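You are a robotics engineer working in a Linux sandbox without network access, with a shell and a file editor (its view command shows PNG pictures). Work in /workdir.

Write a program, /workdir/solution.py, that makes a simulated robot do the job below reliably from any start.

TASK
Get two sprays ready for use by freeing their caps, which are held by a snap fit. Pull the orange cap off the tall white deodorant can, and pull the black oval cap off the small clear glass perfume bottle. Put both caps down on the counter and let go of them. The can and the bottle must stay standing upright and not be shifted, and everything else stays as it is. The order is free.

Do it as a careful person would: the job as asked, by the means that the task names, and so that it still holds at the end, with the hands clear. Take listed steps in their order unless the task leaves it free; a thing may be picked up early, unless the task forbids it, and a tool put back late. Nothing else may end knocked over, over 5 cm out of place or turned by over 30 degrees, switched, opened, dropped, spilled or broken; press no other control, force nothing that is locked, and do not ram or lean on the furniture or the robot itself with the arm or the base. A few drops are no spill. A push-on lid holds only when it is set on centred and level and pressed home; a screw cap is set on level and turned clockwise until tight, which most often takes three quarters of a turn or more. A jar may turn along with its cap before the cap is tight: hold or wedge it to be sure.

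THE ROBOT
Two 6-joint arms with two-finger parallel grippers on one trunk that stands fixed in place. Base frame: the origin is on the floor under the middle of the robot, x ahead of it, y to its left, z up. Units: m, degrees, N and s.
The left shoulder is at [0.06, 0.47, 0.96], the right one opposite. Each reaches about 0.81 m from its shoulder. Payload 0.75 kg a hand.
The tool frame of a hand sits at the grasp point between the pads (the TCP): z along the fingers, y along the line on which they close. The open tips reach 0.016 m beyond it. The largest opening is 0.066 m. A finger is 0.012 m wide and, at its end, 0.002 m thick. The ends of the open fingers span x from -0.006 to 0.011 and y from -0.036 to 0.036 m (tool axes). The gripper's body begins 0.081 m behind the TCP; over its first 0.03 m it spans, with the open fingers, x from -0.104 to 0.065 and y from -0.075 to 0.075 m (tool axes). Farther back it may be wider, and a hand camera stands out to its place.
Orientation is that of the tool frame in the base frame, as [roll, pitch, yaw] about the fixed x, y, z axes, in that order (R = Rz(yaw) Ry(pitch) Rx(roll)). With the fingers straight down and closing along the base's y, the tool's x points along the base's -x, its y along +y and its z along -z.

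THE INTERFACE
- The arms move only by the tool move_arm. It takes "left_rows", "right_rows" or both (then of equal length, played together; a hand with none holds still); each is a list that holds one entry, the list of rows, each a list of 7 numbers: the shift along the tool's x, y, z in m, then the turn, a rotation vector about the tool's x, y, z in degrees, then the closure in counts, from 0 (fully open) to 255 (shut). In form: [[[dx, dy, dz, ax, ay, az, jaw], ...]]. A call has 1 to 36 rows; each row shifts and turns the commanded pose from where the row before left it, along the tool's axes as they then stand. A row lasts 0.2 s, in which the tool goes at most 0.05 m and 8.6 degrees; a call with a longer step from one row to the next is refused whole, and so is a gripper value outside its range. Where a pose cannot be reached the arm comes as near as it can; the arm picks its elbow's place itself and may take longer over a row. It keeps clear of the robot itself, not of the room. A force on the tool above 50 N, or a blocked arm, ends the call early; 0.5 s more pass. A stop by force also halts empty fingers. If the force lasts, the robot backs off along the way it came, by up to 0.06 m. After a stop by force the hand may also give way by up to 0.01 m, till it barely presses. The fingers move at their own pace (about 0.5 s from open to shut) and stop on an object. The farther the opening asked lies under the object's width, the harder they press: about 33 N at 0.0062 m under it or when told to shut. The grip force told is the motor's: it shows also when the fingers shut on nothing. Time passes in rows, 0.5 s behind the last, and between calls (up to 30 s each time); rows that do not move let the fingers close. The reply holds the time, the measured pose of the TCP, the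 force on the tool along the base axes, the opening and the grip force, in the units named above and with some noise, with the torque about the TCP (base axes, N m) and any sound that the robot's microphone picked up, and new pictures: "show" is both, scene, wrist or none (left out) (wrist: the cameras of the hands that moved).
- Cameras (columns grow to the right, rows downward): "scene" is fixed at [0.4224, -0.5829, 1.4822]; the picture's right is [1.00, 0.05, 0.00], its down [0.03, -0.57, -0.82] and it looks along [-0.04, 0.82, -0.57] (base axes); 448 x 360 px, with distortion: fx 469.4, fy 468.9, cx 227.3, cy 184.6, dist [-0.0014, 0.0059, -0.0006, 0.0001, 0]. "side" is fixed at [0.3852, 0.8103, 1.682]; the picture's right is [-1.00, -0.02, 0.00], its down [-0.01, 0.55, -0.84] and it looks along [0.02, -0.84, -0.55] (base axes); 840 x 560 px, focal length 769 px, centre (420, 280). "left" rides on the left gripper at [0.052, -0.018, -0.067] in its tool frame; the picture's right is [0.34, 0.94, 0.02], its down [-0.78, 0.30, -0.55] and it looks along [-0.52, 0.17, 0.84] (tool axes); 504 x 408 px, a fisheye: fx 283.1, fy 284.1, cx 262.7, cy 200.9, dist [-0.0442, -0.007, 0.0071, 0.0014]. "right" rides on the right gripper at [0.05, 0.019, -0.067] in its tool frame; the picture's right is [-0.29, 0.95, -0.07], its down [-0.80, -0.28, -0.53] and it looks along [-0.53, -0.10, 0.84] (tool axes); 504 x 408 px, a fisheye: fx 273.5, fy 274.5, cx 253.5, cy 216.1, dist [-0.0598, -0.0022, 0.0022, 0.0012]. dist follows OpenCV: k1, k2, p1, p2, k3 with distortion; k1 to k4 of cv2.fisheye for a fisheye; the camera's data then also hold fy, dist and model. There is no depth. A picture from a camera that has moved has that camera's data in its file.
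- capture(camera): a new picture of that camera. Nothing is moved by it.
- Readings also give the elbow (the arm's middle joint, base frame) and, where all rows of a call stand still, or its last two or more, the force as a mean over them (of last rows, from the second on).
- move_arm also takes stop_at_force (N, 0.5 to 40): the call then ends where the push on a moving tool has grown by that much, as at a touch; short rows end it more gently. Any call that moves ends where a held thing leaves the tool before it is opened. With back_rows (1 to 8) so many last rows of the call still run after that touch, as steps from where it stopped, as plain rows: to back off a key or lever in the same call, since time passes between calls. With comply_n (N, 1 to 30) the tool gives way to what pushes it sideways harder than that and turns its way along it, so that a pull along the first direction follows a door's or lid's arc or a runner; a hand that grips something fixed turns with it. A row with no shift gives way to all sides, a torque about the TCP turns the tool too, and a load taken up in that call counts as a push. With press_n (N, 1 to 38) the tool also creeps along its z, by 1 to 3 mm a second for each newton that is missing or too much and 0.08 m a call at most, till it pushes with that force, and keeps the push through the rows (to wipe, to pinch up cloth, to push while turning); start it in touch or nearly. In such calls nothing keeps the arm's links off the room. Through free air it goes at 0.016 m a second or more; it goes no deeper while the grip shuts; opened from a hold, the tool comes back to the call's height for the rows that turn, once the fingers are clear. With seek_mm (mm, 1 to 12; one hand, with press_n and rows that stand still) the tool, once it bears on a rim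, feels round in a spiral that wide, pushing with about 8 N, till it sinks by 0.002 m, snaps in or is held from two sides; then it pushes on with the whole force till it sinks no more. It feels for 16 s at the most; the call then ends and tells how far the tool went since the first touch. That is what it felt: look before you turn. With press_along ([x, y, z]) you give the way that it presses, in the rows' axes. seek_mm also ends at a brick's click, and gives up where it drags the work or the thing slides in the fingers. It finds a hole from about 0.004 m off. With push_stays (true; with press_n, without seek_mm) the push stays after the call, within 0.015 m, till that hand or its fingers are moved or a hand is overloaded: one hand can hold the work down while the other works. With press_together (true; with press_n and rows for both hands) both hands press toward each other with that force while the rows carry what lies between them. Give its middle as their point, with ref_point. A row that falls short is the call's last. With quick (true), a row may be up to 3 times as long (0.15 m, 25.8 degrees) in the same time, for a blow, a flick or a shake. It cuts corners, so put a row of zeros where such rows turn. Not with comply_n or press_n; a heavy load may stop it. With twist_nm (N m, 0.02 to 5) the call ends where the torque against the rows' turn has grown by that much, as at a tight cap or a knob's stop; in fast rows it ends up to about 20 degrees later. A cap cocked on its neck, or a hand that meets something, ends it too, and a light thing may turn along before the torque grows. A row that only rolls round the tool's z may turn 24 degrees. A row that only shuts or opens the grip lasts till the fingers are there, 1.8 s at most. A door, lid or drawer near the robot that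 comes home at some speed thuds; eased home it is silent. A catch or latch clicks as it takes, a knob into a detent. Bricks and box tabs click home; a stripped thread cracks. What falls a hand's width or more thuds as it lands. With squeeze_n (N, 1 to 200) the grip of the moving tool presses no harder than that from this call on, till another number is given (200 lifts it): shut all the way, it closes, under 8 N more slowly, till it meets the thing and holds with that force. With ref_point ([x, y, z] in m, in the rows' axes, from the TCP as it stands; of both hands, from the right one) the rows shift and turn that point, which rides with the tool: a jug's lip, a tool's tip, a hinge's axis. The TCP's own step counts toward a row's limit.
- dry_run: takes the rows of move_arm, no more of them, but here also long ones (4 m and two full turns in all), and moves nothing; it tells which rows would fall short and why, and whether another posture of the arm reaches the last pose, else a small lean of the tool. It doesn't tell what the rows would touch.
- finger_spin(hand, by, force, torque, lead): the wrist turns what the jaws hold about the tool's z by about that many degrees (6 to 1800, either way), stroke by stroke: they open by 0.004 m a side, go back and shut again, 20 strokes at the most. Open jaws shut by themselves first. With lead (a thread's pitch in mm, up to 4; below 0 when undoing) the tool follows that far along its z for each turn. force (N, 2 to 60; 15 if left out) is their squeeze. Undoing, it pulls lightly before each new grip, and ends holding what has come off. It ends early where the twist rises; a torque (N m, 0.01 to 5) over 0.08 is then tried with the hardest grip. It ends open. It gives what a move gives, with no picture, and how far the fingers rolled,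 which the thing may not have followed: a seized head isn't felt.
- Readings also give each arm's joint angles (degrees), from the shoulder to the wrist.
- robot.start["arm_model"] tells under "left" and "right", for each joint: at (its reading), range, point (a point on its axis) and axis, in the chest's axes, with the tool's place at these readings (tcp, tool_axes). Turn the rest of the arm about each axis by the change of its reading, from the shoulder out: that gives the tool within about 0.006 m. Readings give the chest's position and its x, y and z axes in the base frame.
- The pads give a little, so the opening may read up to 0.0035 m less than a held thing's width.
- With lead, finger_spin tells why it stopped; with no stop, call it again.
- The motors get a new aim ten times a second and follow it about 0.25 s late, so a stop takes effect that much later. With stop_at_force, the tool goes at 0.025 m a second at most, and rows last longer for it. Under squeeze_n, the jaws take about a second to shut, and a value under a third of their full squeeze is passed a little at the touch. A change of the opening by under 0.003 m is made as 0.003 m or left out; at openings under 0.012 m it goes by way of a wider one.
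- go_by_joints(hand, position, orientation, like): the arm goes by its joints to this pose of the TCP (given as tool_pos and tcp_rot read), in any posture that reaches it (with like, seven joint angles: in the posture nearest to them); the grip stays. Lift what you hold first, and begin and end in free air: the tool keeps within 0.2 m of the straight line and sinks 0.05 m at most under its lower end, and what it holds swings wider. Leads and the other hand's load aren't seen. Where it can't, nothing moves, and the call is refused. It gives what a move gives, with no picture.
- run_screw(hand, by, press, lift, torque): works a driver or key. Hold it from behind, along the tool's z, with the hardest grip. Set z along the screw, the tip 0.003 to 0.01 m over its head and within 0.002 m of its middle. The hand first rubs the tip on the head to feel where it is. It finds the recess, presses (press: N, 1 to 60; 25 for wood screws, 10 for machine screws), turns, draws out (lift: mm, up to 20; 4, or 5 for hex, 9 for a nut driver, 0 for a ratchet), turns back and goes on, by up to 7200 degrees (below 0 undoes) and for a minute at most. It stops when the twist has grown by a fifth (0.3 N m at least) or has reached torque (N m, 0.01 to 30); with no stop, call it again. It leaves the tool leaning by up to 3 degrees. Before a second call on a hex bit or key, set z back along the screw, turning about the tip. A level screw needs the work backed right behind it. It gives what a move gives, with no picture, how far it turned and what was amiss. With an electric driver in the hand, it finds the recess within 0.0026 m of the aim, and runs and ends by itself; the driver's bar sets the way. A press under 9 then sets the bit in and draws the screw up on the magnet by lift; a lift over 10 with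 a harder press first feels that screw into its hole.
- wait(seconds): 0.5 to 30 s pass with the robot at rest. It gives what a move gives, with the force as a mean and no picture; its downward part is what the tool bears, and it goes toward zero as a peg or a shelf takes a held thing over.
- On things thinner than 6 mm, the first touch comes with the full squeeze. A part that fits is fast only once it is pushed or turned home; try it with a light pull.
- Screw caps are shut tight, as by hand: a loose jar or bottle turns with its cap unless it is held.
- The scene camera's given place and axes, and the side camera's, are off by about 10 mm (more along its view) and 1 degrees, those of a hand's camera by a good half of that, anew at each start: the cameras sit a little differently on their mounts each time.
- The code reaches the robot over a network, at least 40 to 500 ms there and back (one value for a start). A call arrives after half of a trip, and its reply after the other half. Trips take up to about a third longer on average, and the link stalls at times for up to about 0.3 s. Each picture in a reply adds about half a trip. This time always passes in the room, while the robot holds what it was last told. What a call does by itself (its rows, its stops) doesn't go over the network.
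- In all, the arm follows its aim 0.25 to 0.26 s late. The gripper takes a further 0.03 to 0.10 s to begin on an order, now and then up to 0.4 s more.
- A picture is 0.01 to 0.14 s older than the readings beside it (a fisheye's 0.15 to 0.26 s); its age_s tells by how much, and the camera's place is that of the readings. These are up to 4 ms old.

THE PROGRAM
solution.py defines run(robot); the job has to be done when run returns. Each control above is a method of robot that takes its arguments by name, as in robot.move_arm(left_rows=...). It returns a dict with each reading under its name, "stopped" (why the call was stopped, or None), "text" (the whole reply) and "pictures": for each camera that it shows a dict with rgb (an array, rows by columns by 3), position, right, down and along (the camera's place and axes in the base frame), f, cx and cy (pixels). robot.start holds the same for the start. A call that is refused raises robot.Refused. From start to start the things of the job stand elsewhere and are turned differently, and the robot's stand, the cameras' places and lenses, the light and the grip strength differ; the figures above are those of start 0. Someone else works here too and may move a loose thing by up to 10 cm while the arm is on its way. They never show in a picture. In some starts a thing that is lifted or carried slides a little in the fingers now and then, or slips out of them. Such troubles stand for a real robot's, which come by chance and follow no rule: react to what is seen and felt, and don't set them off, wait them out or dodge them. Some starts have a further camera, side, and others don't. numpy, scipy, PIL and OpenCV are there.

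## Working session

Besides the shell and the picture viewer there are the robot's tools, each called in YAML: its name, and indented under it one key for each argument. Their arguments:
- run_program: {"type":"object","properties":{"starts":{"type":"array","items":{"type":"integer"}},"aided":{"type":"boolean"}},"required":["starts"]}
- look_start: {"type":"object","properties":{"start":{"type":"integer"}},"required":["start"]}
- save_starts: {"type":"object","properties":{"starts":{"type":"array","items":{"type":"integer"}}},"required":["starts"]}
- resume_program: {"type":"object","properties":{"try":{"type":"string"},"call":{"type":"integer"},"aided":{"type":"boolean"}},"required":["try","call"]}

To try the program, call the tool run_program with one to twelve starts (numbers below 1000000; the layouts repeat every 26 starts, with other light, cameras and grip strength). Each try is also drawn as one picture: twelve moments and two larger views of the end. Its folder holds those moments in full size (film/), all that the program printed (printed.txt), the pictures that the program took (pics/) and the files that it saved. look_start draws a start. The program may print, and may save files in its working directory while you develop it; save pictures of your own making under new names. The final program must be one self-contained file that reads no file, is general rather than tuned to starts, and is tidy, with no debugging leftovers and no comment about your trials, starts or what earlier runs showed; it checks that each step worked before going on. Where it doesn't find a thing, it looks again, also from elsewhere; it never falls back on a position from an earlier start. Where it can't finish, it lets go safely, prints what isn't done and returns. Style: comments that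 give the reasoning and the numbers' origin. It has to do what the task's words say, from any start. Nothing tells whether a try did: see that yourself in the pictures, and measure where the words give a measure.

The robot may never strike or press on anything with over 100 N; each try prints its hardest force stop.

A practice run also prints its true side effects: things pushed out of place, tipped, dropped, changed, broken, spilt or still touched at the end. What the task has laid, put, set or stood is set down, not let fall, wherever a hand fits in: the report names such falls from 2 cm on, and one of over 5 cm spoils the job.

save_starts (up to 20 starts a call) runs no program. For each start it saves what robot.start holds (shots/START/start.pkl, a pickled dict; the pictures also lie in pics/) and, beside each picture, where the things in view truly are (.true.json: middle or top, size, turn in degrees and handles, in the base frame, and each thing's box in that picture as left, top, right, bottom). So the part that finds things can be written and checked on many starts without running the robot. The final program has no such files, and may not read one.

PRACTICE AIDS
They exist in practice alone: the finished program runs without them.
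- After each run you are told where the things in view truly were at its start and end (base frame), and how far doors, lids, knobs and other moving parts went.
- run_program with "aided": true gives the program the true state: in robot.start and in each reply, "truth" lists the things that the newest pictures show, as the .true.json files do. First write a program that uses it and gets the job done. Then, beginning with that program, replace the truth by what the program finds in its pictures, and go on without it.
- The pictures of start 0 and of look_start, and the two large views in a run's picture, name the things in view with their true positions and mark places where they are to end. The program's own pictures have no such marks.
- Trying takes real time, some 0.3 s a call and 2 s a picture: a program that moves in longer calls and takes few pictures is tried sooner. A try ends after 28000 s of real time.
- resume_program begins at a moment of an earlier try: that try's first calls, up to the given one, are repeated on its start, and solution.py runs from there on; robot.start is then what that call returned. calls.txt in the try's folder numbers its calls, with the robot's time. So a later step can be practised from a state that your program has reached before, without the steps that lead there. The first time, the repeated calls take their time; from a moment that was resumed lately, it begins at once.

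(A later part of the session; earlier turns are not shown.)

View /tmp/ends.png

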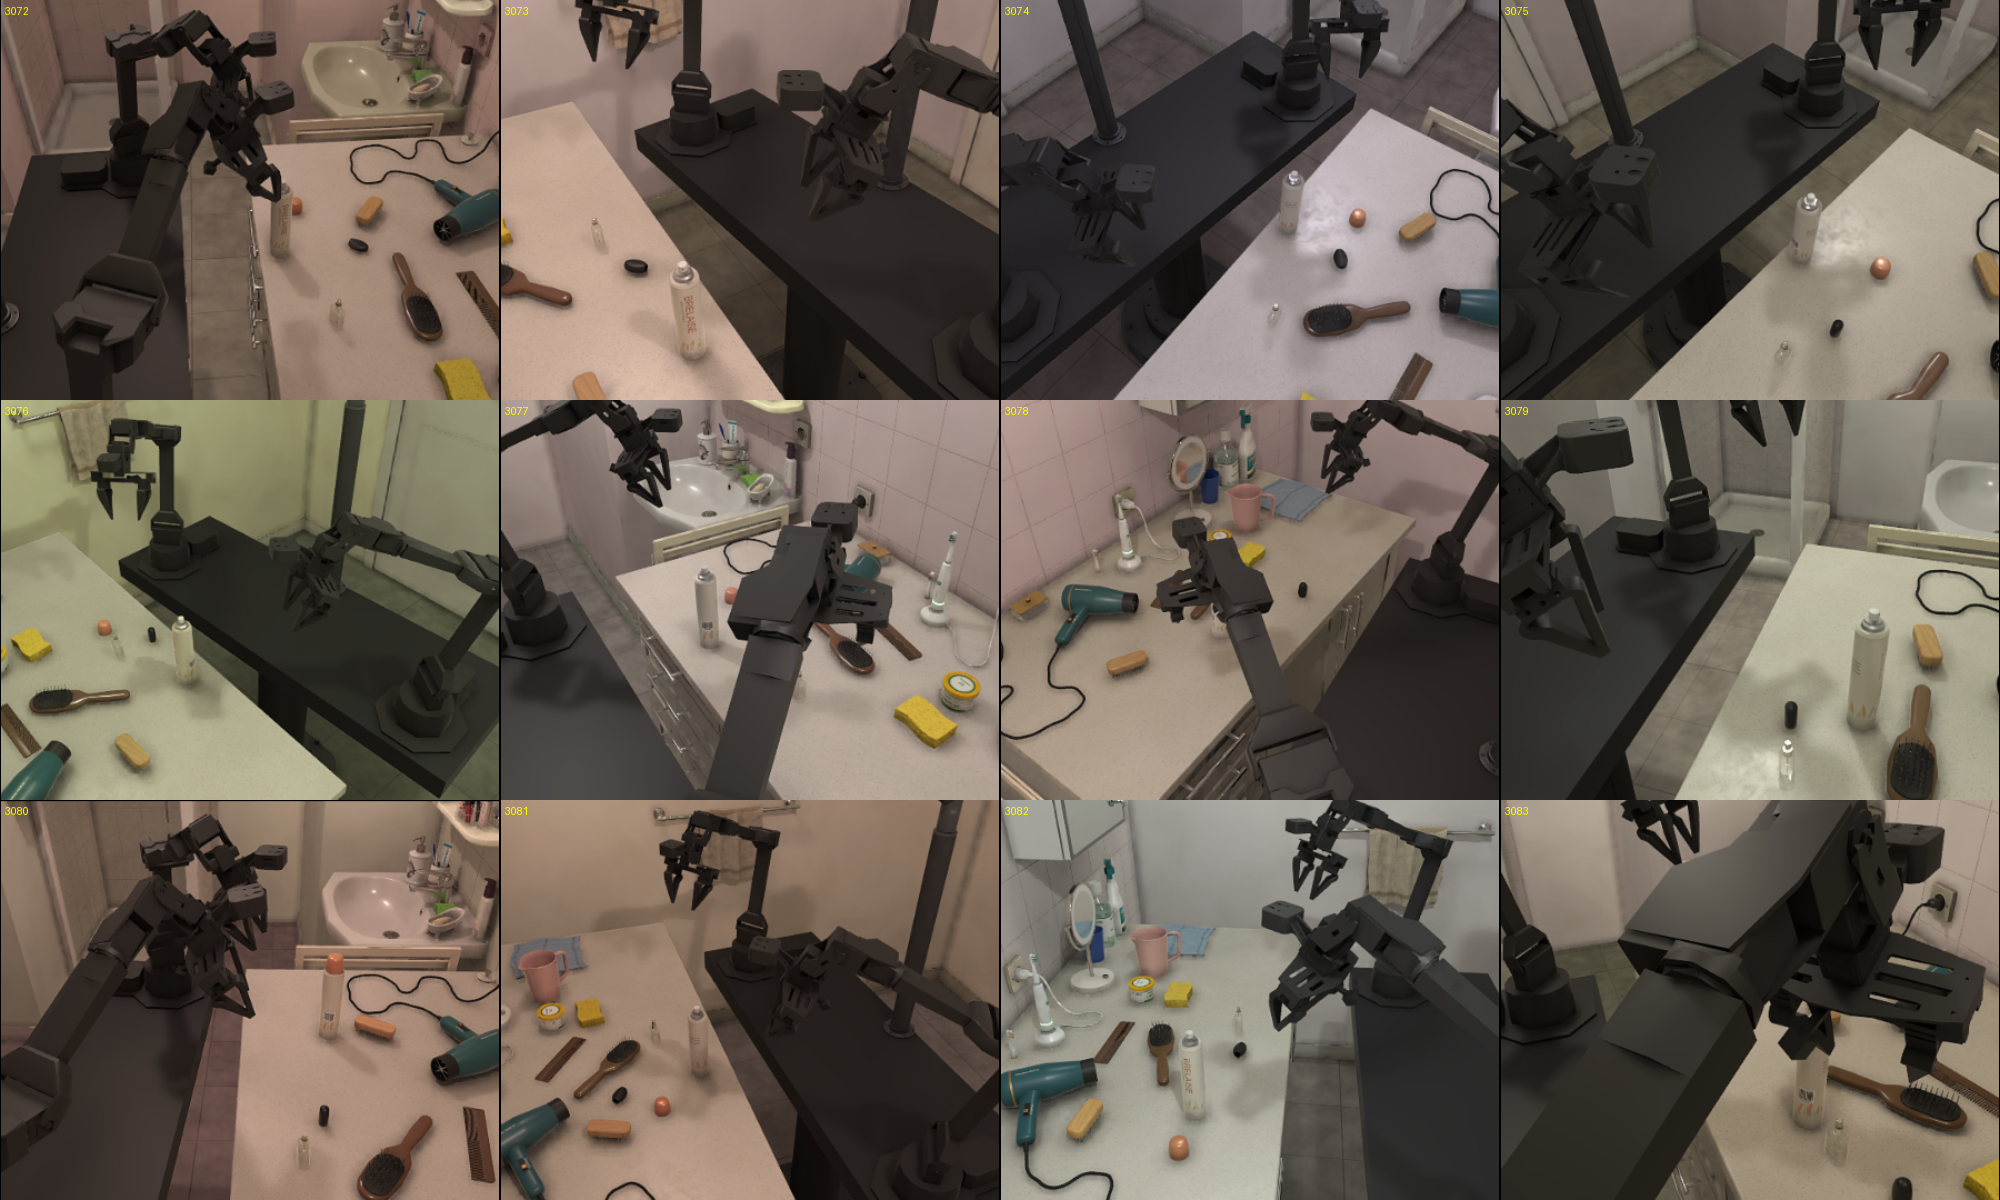

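View /workdir/runs/062_start3081/film.png

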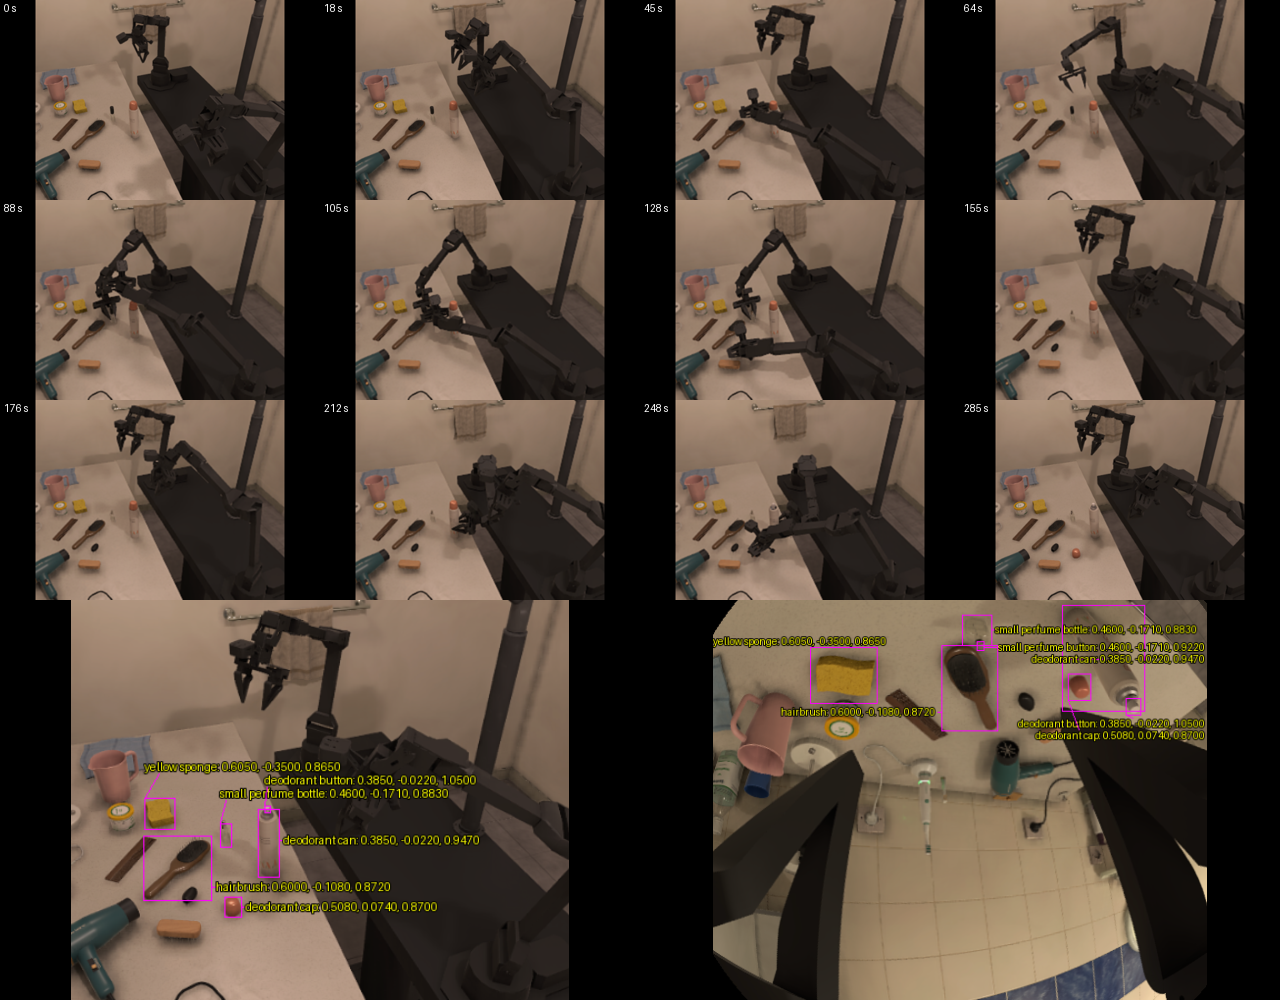

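run_program:
  starts: [3084,3085,3086,3087,3088,3089,3090]

```text
start 3084: the program ran to its end; ended at 329 s after 144 calls; force stops 0; side effects: none; picture: runs/063_start3084/film.png
truly, at the start (base frame, m): deodorant can middle [0.389, 0.108, 0.961], turned 67.0 degrees; small perfume bottle middle [0.511, -0.193, 0.898], turned -87.0 degrees; deodorant cap middle [0.389, 0.108, 1.063], turned 67.0 degrees; black perfume cap middle [0.511, -0.193, 0.945], turned -87.0 degrees
truly, at the end (base frame, m): deodorant can middle [0.389, 0.108, 0.961], turned 67.0 degrees; small perfume bottle middle [0.511, -0.196, 0.898], turned -86.0 degrees; deodorant button middle [0.389, 0.108, 1.064], slid to -0.0 (shut 0.0, open 0.003); small perfume button middle [0.511, -0.196, 0.936], slid to -0.0 (shut 0.0, open 0.003); black perfume cap middle [0.448, -0.13, 0.876], turned -136.0 degrees; deodorant cap middle [0.496, 0.051, 0.884], turned 62.0 degrees
truly, parts that move: top vanity drawer slides from 0 (shut) to 575 (open) mm: 0 at the start, 0 to 0 on the way, 0 at the end; toothbrush button slides from 0 (shut) to 2 (open) mm: -0 at the start, -0 to -0 on the way, -0 at the end; left vanity cupboard door turns from 0 (shut) to 108 (open) degrees: 0 at the start, 0 to 0 on the way, 0 at the end; mirror light button slides from 0 (shut) to 3 (open) mm: -0 at the start, -0 to -0 on the way, -0 at the end; small perfume button slides from 0 (shut) to 3 (open) mm: -0 at the start, -0 to -0 on the way, -0 at the end; dryer switch slides from 0 (shut) to 16 (open) mm: -0 at the start, -0 to -0 on the way, -0 at the end; second vanity drawer slides from 0 (shut) to 575 (open) mm: 0 at the start, 0 to 0 on the way, 0 at the end; deodorant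 button slides from 0 (shut) to 3 (open) mm: -0 at the start, -0 to -0 on the way, -0 at the end

start 3085: the program ran to its end; ended at 250 s after 133 calls; force stops 0; side effects: none; picture: runs/063_start3085/film.png
truly, at the start (base frame, m): deodorant can middle [0.462, 0.112, 0.954], turned 72.0 degrees; small perfume bottle middle [0.517, -0.19, 0.89], turned -86.0 degrees; deodorant cap middle [0.462, 0.112, 1.056], turned 72.0 degrees; black perfume cap middle [0.517, -0.19, 0.937], turned -86.0 degrees
truly, at the end (base frame, m): deodorant can middle [0.461, 0.112, 0.954], turned 72.0 degrees; small perfume bottle middle [0.516, -0.193, 0.89], turned -86.0 degrees; deodorant button middle [0.461, 0.112, 1.057], slid to -0.0 (shut 0.0, open 0.003); small perfume button middle [0.516, -0.193, 0.929], slid to -0.0 (shut 0.0, open 0.003); black perfume cap middle [0.478, -0.106, 0.868], turned -123.0 degrees; deodorant cap middle [0.501, 0.236, 0.877], turned 72.0 degrees
truly, parts that move: top vanity drawer slides from 0 (shut) to 575 (open) mm: 0 at the start, 0 to 0 on the way, 0 at the end; toothbrush button slides from 0 (shut) to 2 (open) mm: -0 at the start, -0 to -0 on the way, -0 at the end; left vanity cupboard door turns from 0 (shut) to 108 (open) degrees: 0 at the start, 0 to 0 on the way, 0 at the end; mirror light button slides from 0 (shut) to 3 (open) mm: -0 at the start, -0 to -0 on the way, -0 at the end; small perfume button slides from 0 (shut) to 3 (open) mm: -0 at the start, -0 to -0 on the way, -0 at the end; second vanity drawer slides from 0 (shut) to 575 (open) mm: 0 at the start, 0 to 0 on the way, 0 at the end; deodorant button slides from 0 (shut) to 3 (open) mm: -0 at the start, -0 to -0 on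 the way, -0 at the end

start 3086: the program ran to its end; ended at 283 s after 135 calls; force stops 0; side effects: none; picture: runs/063_start3086/film.png
truly, at the start (base frame, m): deodorant can middle [0.495, -0.021, 0.962], turned -60.0 degrees; small perfume bottle middle [0.505, -0.087, 0.898], turned -103.0 degrees; deodorant cap middle [0.495, -0.021, 1.064], turned -60.0 degrees; black perfume cap middle [0.505, -0.087, 0.945], turned -103.0 degrees
truly, at the end (base frame, m): deodorant can middle [0.498, -0.021, 0.962], turned -59.0 degrees; small perfume bottle middle [0.506, -0.087, 0.898], turned -103.0 degrees; deodorant cap middle [0.454, -0.279, 0.885], turned -62.0 degrees; small perfume button middle [0.506, -0.087, 0.937], slid to -0.0 (shut 0.0, open 0.003); black perfume cap middle [0.525, -0.201, 0.89], turned -76.0 degrees
truly, parts that move: toothbrush button slides from 0 (shut) to 2 (open) mm: -0 at the start, -0 to -0 on the way, -0 at the end; left vanity cupboard door turns from 0 (shut) to 108 (open) degrees: 0 at the start, 0 to 0 on the way, 0 at the end; top vanity drawer slides from 0 (shut) to 575 (open) mm: 0 at the start, 0 to 0 on the way, 0 at the end; small perfume button slides from 0 (shut) to 3 (open) mm: -0 at the start, -0 to -0 on the way, -0 at the end; dryer switch slides from 0 (shut) to 16 (open) mm: -0 at the start, -0 to -0 on the way, -0 at the end

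start 3087: the program ran to its end; ended at 278 s after 132 calls; force stops 0; side effects: none; picture: runs/063_start3087/film.png
truly, at the start (base frame, m): deodorant can middle [0.375, 0.106, 0.96], turned -56.0 degrees; small perfume bottle middle [0.426, -0.23, 0.896], turned -84.0 degrees; black perfume cap middle [0.426, -0.23, 0.943], turned -84.0 degrees; deodorant cap middle [0.375, 0.106, 1.062], turned -56.0 degrees; hairbrush middle [0.619, -0.172, 0.885], turned -98.0 degrees
truly, at the end (base frame, m): deodorant can middle [0.375, 0.107, 0.96], turned -57.0 degrees; small perfume bottle middle [0.423, -0.232, 0.896], turned -83.0 degrees; deodorant button middle [0.375, 0.107, 1.063], slid to -0.0 (shut 0.0, open 0.003); small perfume button middle [0.423, -0.232, 0.935], slid to -0.0 (shut 0.0, open 0.003); black perfume cap middle [0.398, -0.134, 0.874], turned -144.0 degrees; deodorant cap middle [0.49, 0.035, 0.883], turned -53.0 degrees; hairbrush middle [0.619, -0.172, 0.885], turned -98.0 degrees; yellow sponge middle [0.609, -0.375, 0.878]
truly, parts that move: mirror light button slides from 0 (shut) to 3 (open) mm: -0 at the start, -0 to -0 on the way, -0 at the end; left vanity cupboard door turns from 0 (shut) to 108 (open) degrees: 0 at the start, 0 to 0 on the way, 0 at the end; small perfume button slides from 0 (shut) to 3 (open) mm: -0 at the start, -0 to -0 on the way, -0 at the end; top vanity drawer slides from 0 (shut) to 575 (open) mm: 0 at the start, 0 to 0 on the way, 0 at the end; dryer switch slides from 0 (shut) to 16 (open) mm: -0 at the start, -0 to -0 on the way, -0 at the end; second vanity drawer slides from 0 (shut) to 575 (open) mm: 0 at the start, 0 to 0 on the way, 0 at the end; deodorant button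 slides from 0 (shut) to 3 (open) mm: -0 at the start, -0 to -0 on the way, -0 at the end

start 3088: the program ran to its end; ended at 296 s after 141 calls; force stops 0; side effects: none; picture: runs/063_start3088/film.png
truly, at the start (base frame, m): deodorant can middle [0.455, -0.097, 0.959], turned 72.0 degrees; small perfume bottle middle [0.468, -0.177, 0.896], turned -85.0 degrees; deodorant cap middle [0.455, -0.097, 1.062], turned 72.0 degrees; black perfume cap middle [0.468, -0.177, 0.943], turned -85.0 degrees
truly, at the end (base frame, m): deodorant can middle [0.457, -0.096, 0.96], turned 72.0 degrees; small perfume bottle middle [0.471, -0.178, 0.896], turned -86.0 degrees; deodorant button middle [0.457, -0.096, 1.063], slid to -0.0 (shut 0.0, open 0.003); small perfume button middle [0.471, -0.178, 0.934], slid to -0.0 (shut 0.0, open 0.003); deodorant cap middle [0.425, -0.268, 0.882], turned 68.0 degrees; black perfume cap middle [0.414, -0.149, 0.874], turned -50.0 degrees
truly, parts that move: left vanity cupboard door turns from 0 (shut) to 108 (open) degrees: 0 at the start, 0 to 0 on the way, 0 at the end; top vanity drawer slides from 0 (shut) to 575 (open) mm: 0 at the start, 0 to 0 on the way, 0 at the end; small perfume button slides from 0 (shut) to 3 (open) mm: -0 at the start, -0 to -0 on the way, -0 at the end; deodorant button slides from 0 (shut) to 3 (open) mm: -0 at the start, -0 to -0 on the way, -0 at the end

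start 3089: the program ran to its end; ended at 255 s after 121 calls; force stops 0; side effects: none; picture: runs/063_start3089/film.png
truly, at the start (base frame, m): deodorant can middle [0.466, 0.114, 0.95], turned -36.0 degrees; small perfume bottle middle [0.461, -0.148, 0.886], turned -84.0 degrees; deodorant cap middle [0.466, 0.114, 1.052], turned -36.0 degrees; black perfume cap middle [0.461, -0.148, 0.933], turned -84.0 degrees; hairbrush middle [0.643, -0.066, 0.875], turned -107.0 degrees
truly, at the end (base frame, m): deodorant can middle [0.466, 0.114, 0.95], turned -36.0 degrees; small perfume bottle middle [0.463, -0.148, 0.886], turned -83.0 degrees; deodorant button middle [0.466, 0.114, 1.053], slid to -0.0 (shut 0.0, open 0.003); small perfume button middle [0.463, -0.148, 0.925], slid to -0.0 (shut 0.0, open 0.003); deodorant cap middle [0.488, 0.232, 0.873], turned -36.0 degrees; black perfume cap middle [0.527, -0.234, 0.878], turned -87.0 degrees; nail brush middle [0.619, 0.194, 0.872], turned -39.0 degrees
truly, parts that move: top vanity drawer slides from 0 (shut) to 575 (open) mm: 0 at the start, 0 to 0 on the way, 0 at the end; left vanity cupboard door turns from 0 (shut) to 108 (open) degrees: 0 at the start, 0 to 0 on the way, 0 at the end; toothbrush button slides from 0 (shut) to 2 (open) mm: -0 at the start, -0 to -0 on the way, -0 at the end; small perfume button slides from 0 (shut) to 3 (open) mm: -0 at the start, -0 to -0 on the way, -0 at the end; dryer switch slides from 0 (shut) to 16 (open) mm: -0 at the start, -0 to -0 on the way, -0 at the end; second vanity drawer slides from 0 (shut) to 575 (open) mm: 0 at the start, 0 to 0 on the way, 0 at the end; third vanity drawer slides from 0 (shut) to 575 (open)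 mm: 0 at the start, 0 to 0 on the way, 0 at the end; deodorant button slides from 0 (shut) to 3 (open) mm: -0 at the start, -0 to -0 on the way, -0 at the end

start 3090: the program ran to its end; ended at 287 s after 137 calls; force stops 0; side effects: none; picture: runs/063_start3090/film.png
truly, at the start (base frame, m): deodorant can middle [0.402, 0.022, 0.954], turned 134.0 degrees; small perfume bottle middle [0.432, -0.162, 0.891], turned -85.0 degrees; deodorant cap middle [0.402, 0.022, 1.056], turned 134.0 degrees; black perfume cap middle [0.432, -0.162, 0.938], turned -85.0 degrees; hairbrush middle [0.61, -0.126, 0.879], turned -86.0 degrees; yellow sponge middle [0.604, -0.328, 0.873]
truly, at the end (base frame, m): deodorant can middle [0.401, 0.022, 0.954], turned 135.0 degrees; small perfume bottle middle [0.432, -0.163, 0.891], turned -84.0 degrees; deodorant button middle [0.401, 0.022, 1.057], slid to -0.0 (shut 0.0, open 0.003); small perfume button middle [0.432, -0.163, 0.929], slid to -0.0 (shut 0.0, open 0.003); black perfume cap middle [0.344, -0.148, 0.882], turned -53.0 degrees; deodorant cap middle [0.489, 0.159, 0.877], turned 129.0 degrees; nail brush middle [0.616, 0.11, 0.876], turned -63.0 degrees; hairbrush middle [0.61, -0.126, 0.879], turned -86.0 degrees
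truly, parts that move: left vanity cupboard door turns from 0 (shut) to 108 (open) degrees: 0 at the start, 0 to 0 on the way, 0 at the end; toothbrush button slides from 0 (shut) to 2 (open) mm: -0 at the start, -0 to -0 on the way, -0 at the end; small perfume button slides from 0 (shut) to 3 (open) mm: -0 at the start, -0 to -0 on the way, -0 at the end; top vanity drawer slides from 0 (shut) to 575 (open) mm: 0 at the start, 0 to 0 on the way, 0 at the end; second vanity drawer slides from 0 (shut) to 575 (open) mm: 0 at the start, 0 to 0 on the way, 0 at the end; dryer switch slides from 0 (shut) to 16 (open) mm: -0 at the start, -0 to -0 on the way, -0 at the end; third vanity drawer slides from 0 (shut) to 575 (open) mm: 0 at the start, 0 to 0 on the way, 0 at the end; deodorant button slides from 0 (shut) to 3 (open) mm: -0 at the start, -0 to -0 on the way, -0 at the end
```

run_program:
  starts: [3091,3092,3093,3094,3095,3096,3097]

```text
start 3091: the program ran to its end; ended at 253 s after 131 calls; force stops 0; side effects: none; picture: runs/064_start3091/film.png
truly, at the start (base frame, m): deodorant can middle [0.528, 0.152, 0.952], turned 49.0 degrees; small perfume bottle middle [0.491, -0.118, 0.888], turned -110.0 degrees; deodorant cap middle [0.528, 0.152, 1.054], turned 49.0 degrees; black perfume cap middle [0.491, -0.118, 0.935], turned -110.0 degrees
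truly, at the end (base frame, m): deodorant can middle [0.525, 0.152, 0.952], turned 50.0 degrees; small perfume bottle middle [0.493, -0.115, 0.888], turned -109.0 degrees; deodorant button middle [0.525, 0.152, 1.055], slid to -0.0 (shut 0.0, open 0.003); small perfume button middle [0.493, -0.115, 0.927], slid to -0.0 (shut 0.0, open 0.003); deodorant cap middle [0.49, 0.265, 0.875], turned 42.0 degrees; black perfume cap middle [0.558, -0.2, 0.88], turned -99.0 degrees
truly, parts that move: left vanity cupboard door turns from 0 (shut) to 108 (open) degrees: 0 at the start, 0 to 0 on the way, 0 at the end; make-up mirror head turns from 0 (shut) to 45 (open) degrees: 0 at the start, 0 to 0 on the way, 0 at the end; small perfume button slides from 0 (shut) to 3 (open) mm: -0 at the start, -0 to -0 on the way, -0 at the end; top vanity drawer slides from 0 (shut) to 575 (open) mm: 0 at the start, 0 to 0 on the way, 0 at the end; dryer switch slides from 0 (shut) to 16 (open) mm: -0 at the start, -0 to -0 on the way, -0 at the end; second vanity drawer slides from 0 (shut) to 575 (open) mm: 0 at the start, 0 to 0 on the way, 0 at the end; third vanity drawer slides from 0 (shut) to 575 (open) mm: 0 at the start, 0 to 0 on the way, 0 at the end; deodorant button slides from 0 (shut) to 3 (open) mm: -0 at the start, -0 to -0 on the way, -0 at the end

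start 3092: the program ran to its end; ended at 239 s after 118 calls; force stops 0; side effects: none; picture: runs/064_start3092/film.png
truly, at the start (base frame, m): deodorant can middle [0.53, 0.124, 0.963], turned 146.0 degrees; small perfume bottle middle [0.473, -0.114, 0.9], turned -106.0 degrees; black perfume cap middle [0.473, -0.114, 0.947], turned -106.0 degrees; deodorant cap middle [0.53, 0.124, 1.065], turned 146.0 degrees
truly, at the end (base frame, m): deodorant can middle [0.531, 0.124, 0.963], turned 145.0 degrees; small perfume bottle middle [0.472, -0.115, 0.9], turned -106.0 degrees; deodorant button middle [0.531, 0.124, 1.066], slid to -0.0 (shut 0.0, open 0.003); small perfume button middle [0.472, -0.115, 0.938], slid to -0.0 (shut 0.0, open 0.003); deodorant cap middle [0.454, 0.258, 0.886], turned 146.0 degrees; black perfume cap middle [0.503, -0.229, 0.891], turned -102.0 degrees; nail brush middle [0.607, 0.212, 0.886], turned -60.0 degrees
truly, parts that move: top vanity drawer slides from 0 (shut) to 575 (open) mm: 0 at the start, 0 to 0 on the way, 0 at the end; left vanity cupboard door turns from 0 (shut) to 108 (open) degrees: 0 at the start, 0 to 0 on the way, 0 at the end; small perfume button slides from 0 (shut) to 3 (open) mm: -0 at the start, -0 to -0 on the way, -0 at the end; dryer switch slides from 0 (shut) to 16 (open) mm: -0 at the start, -0 to -0 on the way, -0 at the end; second vanity drawer slides from 0 (shut) to 575 (open) mm: 0 at the start, 0 to 0 on the way, 0 at the end; toothbrush button slides from 0 (shut) to 2 (open) mm: -0 at the start, -0 to -0 on the way, -0 at the end; deodorant button slides from 0 (shut) to 3 (open) mm: -0 at the start, -0 to -0 on the way, -0 at the end

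start 3093: the program ran to its end; ended at 257 s after 125 calls; force stops 0; side effects: none; picture: runs/064_start3093/film.png
truly, at the start (base frame, m): deodorant can middle [0.455, 0.07, 0.958], turned 46.0 degrees; small perfume bottle middle [0.488, -0.071, 0.894], turned -74.0 degrees; deodorant cap middle [0.455, 0.07, 1.06], turned 46.0 degrees; black perfume cap middle [0.488, -0.071, 0.941], turned -74.0 degrees
truly, at the end (base frame, m): deodorant can middle [0.455, 0.071, 0.958], turned 45.0 degrees; small perfume bottle middle [0.49, -0.071, 0.894], turned -73.0 degrees; deodorant button middle [0.455, 0.071, 1.061], slid to -0.0 (shut 0.0, open 0.003); small perfume button middle [0.49, -0.071, 0.933], slid to -0.0 (shut 0.0, open 0.003); black perfume cap middle [0.41, -0.094, 0.886], turned -69.0 degrees; deodorant cap middle [0.511, 0.214, 0.881], turned 45.0 degrees
truly, parts that move: mirror light button slides from 0 (shut) to 3 (open) mm: -0 at the start, -0 to -0 on the way, -0 at the end; left vanity cupboard door turns from 0 (shut) to 108 (open) degrees: 0 at the start, 0 to 0 on the way, 0 at the end; toothbrush button slides from 0 (shut) to 2 (open) mm: -0 at the start, -0 to -0 on the way, -0 at the end; small perfume button slides from 0 (shut) to 3 (open) mm: -0 at the start, -0 to -0 on the way, -0 at the end; top vanity drawer slides from 0 (shut) to 575 (open) mm: 0 at the start, 0 to 0 on the way, 0 at the end; second vanity drawer slides from 0 (shut) to 575 (open) mm: 0 at the start, 0 to 0 on the way, 0 at the end; third vanity drawer slides from 0 (shut) to 575 (open) mm: 0 at the start, 0 to 0 on the way, 0 at the end; deodorant button slides from 0 (shut) to 3 (open) mm: -0 at the start, -0 to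 -0 on the way, -0 at the end

start 3094: the program ran to its end; ended at 305 s after 125 calls; force stops 0; side effects: none; picture: runs/064_start3094/film.png
truly, at the start (base frame, m): deodorant can middle [0.528, -0.005, 0.957], turned -147.0 degrees; small perfume bottle middle [0.504, -0.12, 0.894], turned -80.0 degrees; black perfume cap middle [0.504, -0.12, 0.941], turned -80.0 degrees; deodorant cap middle [0.528, -0.005, 1.06], turned -147.0 degrees
truly, at the end (base frame, m): deodorant can middle [0.531, -0.005, 0.957], turned -147.0 degrees; small perfume bottle middle [0.506, -0.12, 0.894], turned -81.0 degrees; small perfume button middle [0.506, -0.12, 0.932], slid to -0.0 (shut 0.0, open 0.003); deodorant button middle [0.531, -0.005, 1.061], slid to -0.0 (shut 0.0, open 0.003); deodorant cap middle [0.534, -0.222, 0.88], turned -155.0 degrees; black perfume cap middle [0.453, -0.05, 0.872], turned -104.0 degrees
truly, parts that move: toothbrush button slides from 0 (shut) to 2 (open) mm: -0 at the start, -0 to -0 on the way, -0 at the end; mirror light button slides from 0 (shut) to 3 (open) mm: -0 at the start, -0 to -0 on the way, -0 at the end; left vanity cupboard door turns from 0 (shut) to 108 (open) degrees: 0 at the start, 0 to 0 on the way, 0 at the end; small perfume button slides from 0 (shut) to 3 (open) mm: -0 at the start, -0 to -0 on the way, -0 at the end; dryer switch slides from 0 (shut) to 16 (open) mm: -0 at the start, -0 to -0 on the way, -0 at the end; top vanity drawer slides from 0 (shut) to 575 (open) mm: 0 at the start, 0 to 0 on the way, 0 at the end; deodorant button slides from 0 (shut) to 3 (open) mm: -0 at the start, -0 to -0 on the way, -0 at the end

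start 3095: the program ran to its end; ended at 261 s after 133 calls; force stops 0; side effects: none; picture: runs/064_start3095/film.png
truly, at the start (base frame, m): deodorant can middle [0.396, 0.055, 0.959], turned 173.0 degrees; small perfume bottle middle [0.435, -0.217, 0.895], turned -90.0 degrees; black perfume cap middle [0.435, -0.217, 0.942], turned -90.0 degrees; deodorant cap middle [0.396, 0.055, 1.061], turned 173.0 degrees; hairbrush middle [0.582, -0.129, 0.884], turned -118.0 degrees; yellow sponge middle [0.591, -0.361, 0.877]
truly, at the end (base frame, m): deodorant can middle [0.396, 0.056, 0.959], turned 173.0 degrees; small perfume bottle middle [0.435, -0.218, 0.895], turned -90.0 degrees; deodorant button middle [0.396, 0.056, 1.062], slid to -0.0 (shut 0.0, open 0.003); small perfume button middle [0.435, -0.218, 0.934], slid to -0.0 (shut 0.0, open 0.003); black perfume cap middle [0.366, -0.153, 0.873], turned 1.0 degrees; hairbrush middle [0.582, -0.129, 0.884], turned -118.0 degrees; yellow sponge middle [0.591, -0.361, 0.877]
truly, parts that move: toothbrush button slides from 0 (shut) to 2 (open) mm: -0 at the start, -0 to -0 on the way, -0 at the end; left vanity cupboard door turns from 0 (shut) to 108 (open) degrees: 0 at the start, 0 to 0 on the way, 0 at the end; mirror light button slides from 0 (shut) to 3 (open) mm: -0 at the start, -0 to -0 on the way, -0 at the end; top vanity drawer slides from 0 (shut) to 575 (open) mm: 0 at the start, 0 to 0 on the way, 0 at the end; small perfume button slides from 0 (shut) to 3 (open) mm: -0 at the start, -0 to -0 on the way, -0 at the end; dryer switch slides from 0 (shut) to 16 (open) mm: -0 at the start, -0 to -0 on the way, -0 at the end; second vanity drawer slides from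 0 (shut) to 575 (open) mm: 0 at the start, 0 to 0 on the way, 0 at the end; deodorant button slides from 0 (shut) to 3 (open) mm: -0 at the start, -0 to -0 on the way, -0 at the end

start 3096: the program ran to its end; ended at 272 s after 135 calls; force stops 0; side effects: none; picture: runs/064_start3096/film.png
truly, at the start (base frame, m): deodorant can middle [0.368, 0.006, 0.953], turned -83.0 degrees; small perfume bottle middle [0.463, -0.147, 0.89], turned -86.0 degrees; deodorant cap middle [0.368, 0.006, 1.055], turned -83.0 degrees; black perfume cap middle [0.463, -0.147, 0.937], turned -86.0 degrees; yellow sponge middle [0.616, -0.306, 0.872]
truly, at the end (base frame, m): deodorant can middle [0.368, 0.008, 0.953], turned -84.0 degrees; small perfume bottle middle [0.465, -0.147, 0.89], turned -85.0 degrees; deodorant button middle [0.368, 0.008, 1.056], slid to -0.0 (shut 0.0, open 0.003); small perfume button middle [0.465, -0.147, 0.928], slid to -0.0 (shut 0.0, open 0.003); deodorant cap middle [0.428, -0.241, 0.876], turned -112.0 degrees; black perfume cap middle [0.559, 0.097, 0.881], turned -84.0 degrees
truly, parts that move: toothbrush button slides from 0 (shut) to 2 (open) mm: -0 at the start, -0 to -0 on the way, -0 at the end; mirror light button slides from 0 (shut) to 3 (open) mm: -0 at the start, -0 to -0 on the way, -0 at the end; left vanity cupboard door turns from 0 (shut) to 108 (open) degrees: 0 at the start, 0 to 0 on the way, 0 at the end; top vanity drawer slides from 0 (shut) to 575 (open) mm: 0 at the start, 0 to 0 on the way, 0 at the end; second vanity drawer slides from 0 (shut) to 575 (open) mm: 0 at the start, 0 to 0 on the way, 0 at the end; small perfume button slides from 0 (shut) to 3 (open) mm: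 -0 at the start, -0 to -0 on the way, -0 at the end; deodorant button slides from 0 (shut) to 3 (open) mm: -0 at the start, -0 to -0 on the way, -0 at the end

start 3097: the program ran to its end; ended at 257 s after 124 calls; force stops 0; side effects: none; picture: runs/064_start3097/film.png
truly, at the start (base frame, m): deodorant can middle [0.588, 0.136, 0.956], turned -55.0 degrees; small perfume bottle middle [0.526, -0.128, 0.893], turned -87.0 degrees; black perfume cap middle [0.526, -0.128, 0.94], turned -87.0 degrees; deodorant cap middle [0.588, 0.136, 1.059], turned -55.0 degrees
truly, at the end (base frame, m): deodorant can middle [0.588, 0.135, 0.957], turned -55.0 degrees; small perfume bottle middle [0.527, -0.128, 0.893], turned -87.0 degrees; deodorant button middle [0.588, 0.135, 1.06], slid to -0.0 (shut 0.0, open 0.003); small perfume button middle [0.527, -0.128, 0.931], slid to -0.0 (shut 0.0, open 0.003); deodorant cap middle [0.527, 0.24, 0.879], turned -55.0 degrees; black perfume cap middle [0.463, -0.04, 0.871], turned -147.0 degrees
truly, parts that move: toothbrush button slides from 0 (shut) to 2 (open) mm: -0 at the start, -0 to -0 on the way, -0 at the end; top vanity drawer slides from 0 (shut) to 575 (open) mm: 0 at the start, 0 to 0 on the way, 0 at the end; left vanity cupboard door turns from 0 (shut) to 108 (open) degrees: 0 at the start, 0 to 0 on the way, 0 at the end; mirror light button slides from 0 (shut) to 3 (open) mm: -0 at the start, -0 to -0 on the way, -0 at the end; small perfume button slides from 0 (shut) to 3 (open) mm: -0 at the start, -0 to -0 on the way, -0 at the end; dryer switch slides from 0 (shut) to 16 (open) mm: -0 at the start, -0 to -0 on the way, -0 at the end; second vanity drawer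 slides from 0 (shut) to 575 (open) mm: 0 at the start, 0 to 0 on the way, 0 at the end; deodorant button slides from 0 (shut) to 3 (open) mm: -0 at the start, -0 to -0 on the way, -0 at the end
```

```bash
cd /workdir && ls runs | tail -30 && ls runs/*start3095* && cat runs/*start3095*/printed.txt && cmp solution.py dev/main_v9.py && echo same
```

```text
061_start3062
061_start3064
061_start3067
061_start3071
062_start3072
062_start3073
062_start3074
062_start3075
062_start3076
062_start3077
062_start3078
062_start3079
062_start3080
062_start3081
062_start3082
062_start3083
063_start3084
063_start3085
063_start3086
063_start3087
063_start3088
063_start3089
063_start3090
064_start3091
064_start3092
064_start3093
064_start3094
064_start3095
064_start3096
064_start3097
calls.txt
film
film.png
pics
printed.txt
solution.py
same
```

View /workdir/runs/064_start3095/film.png

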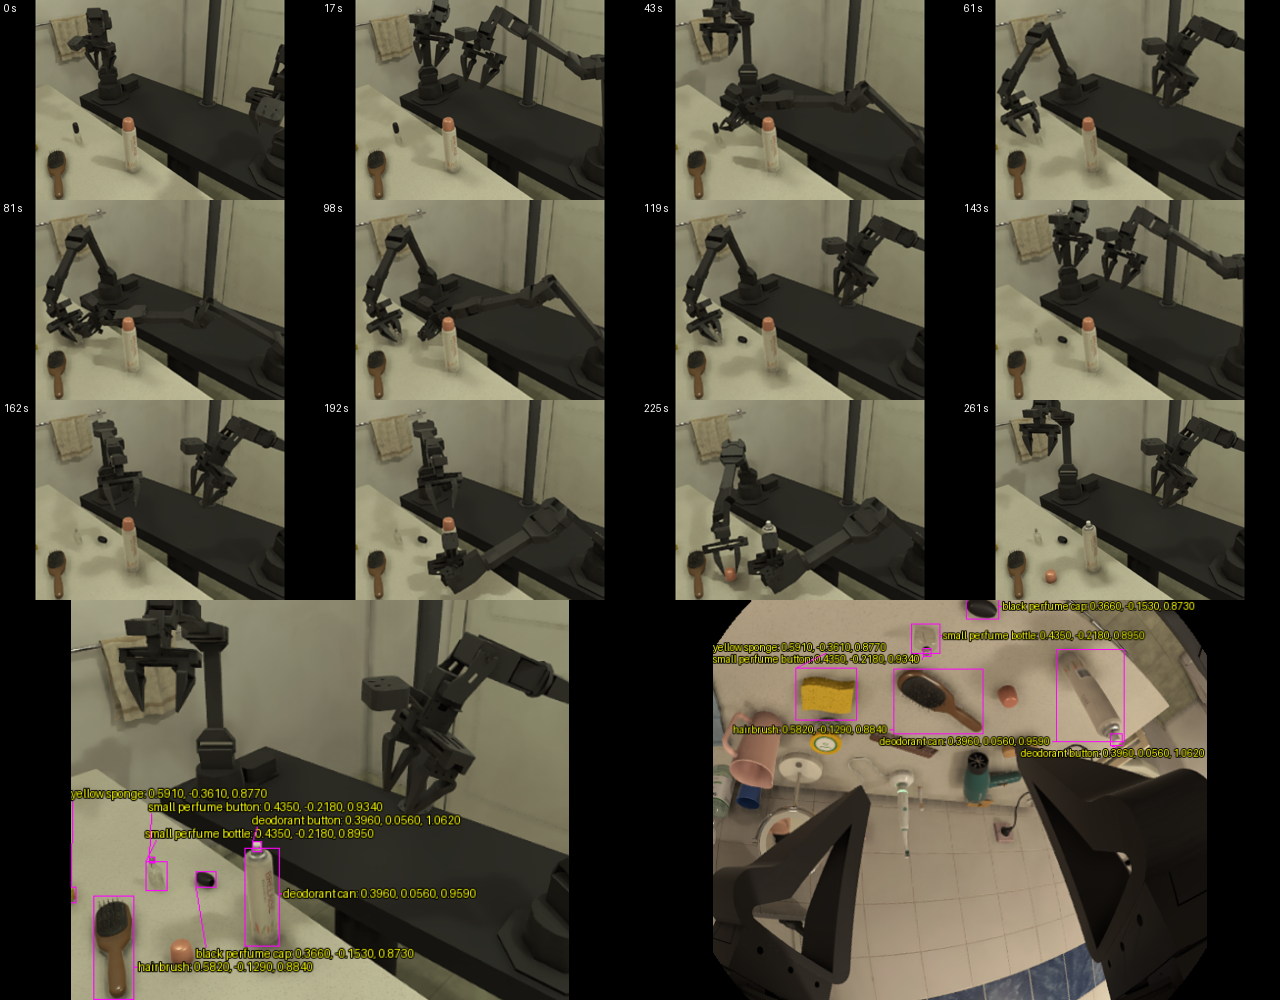

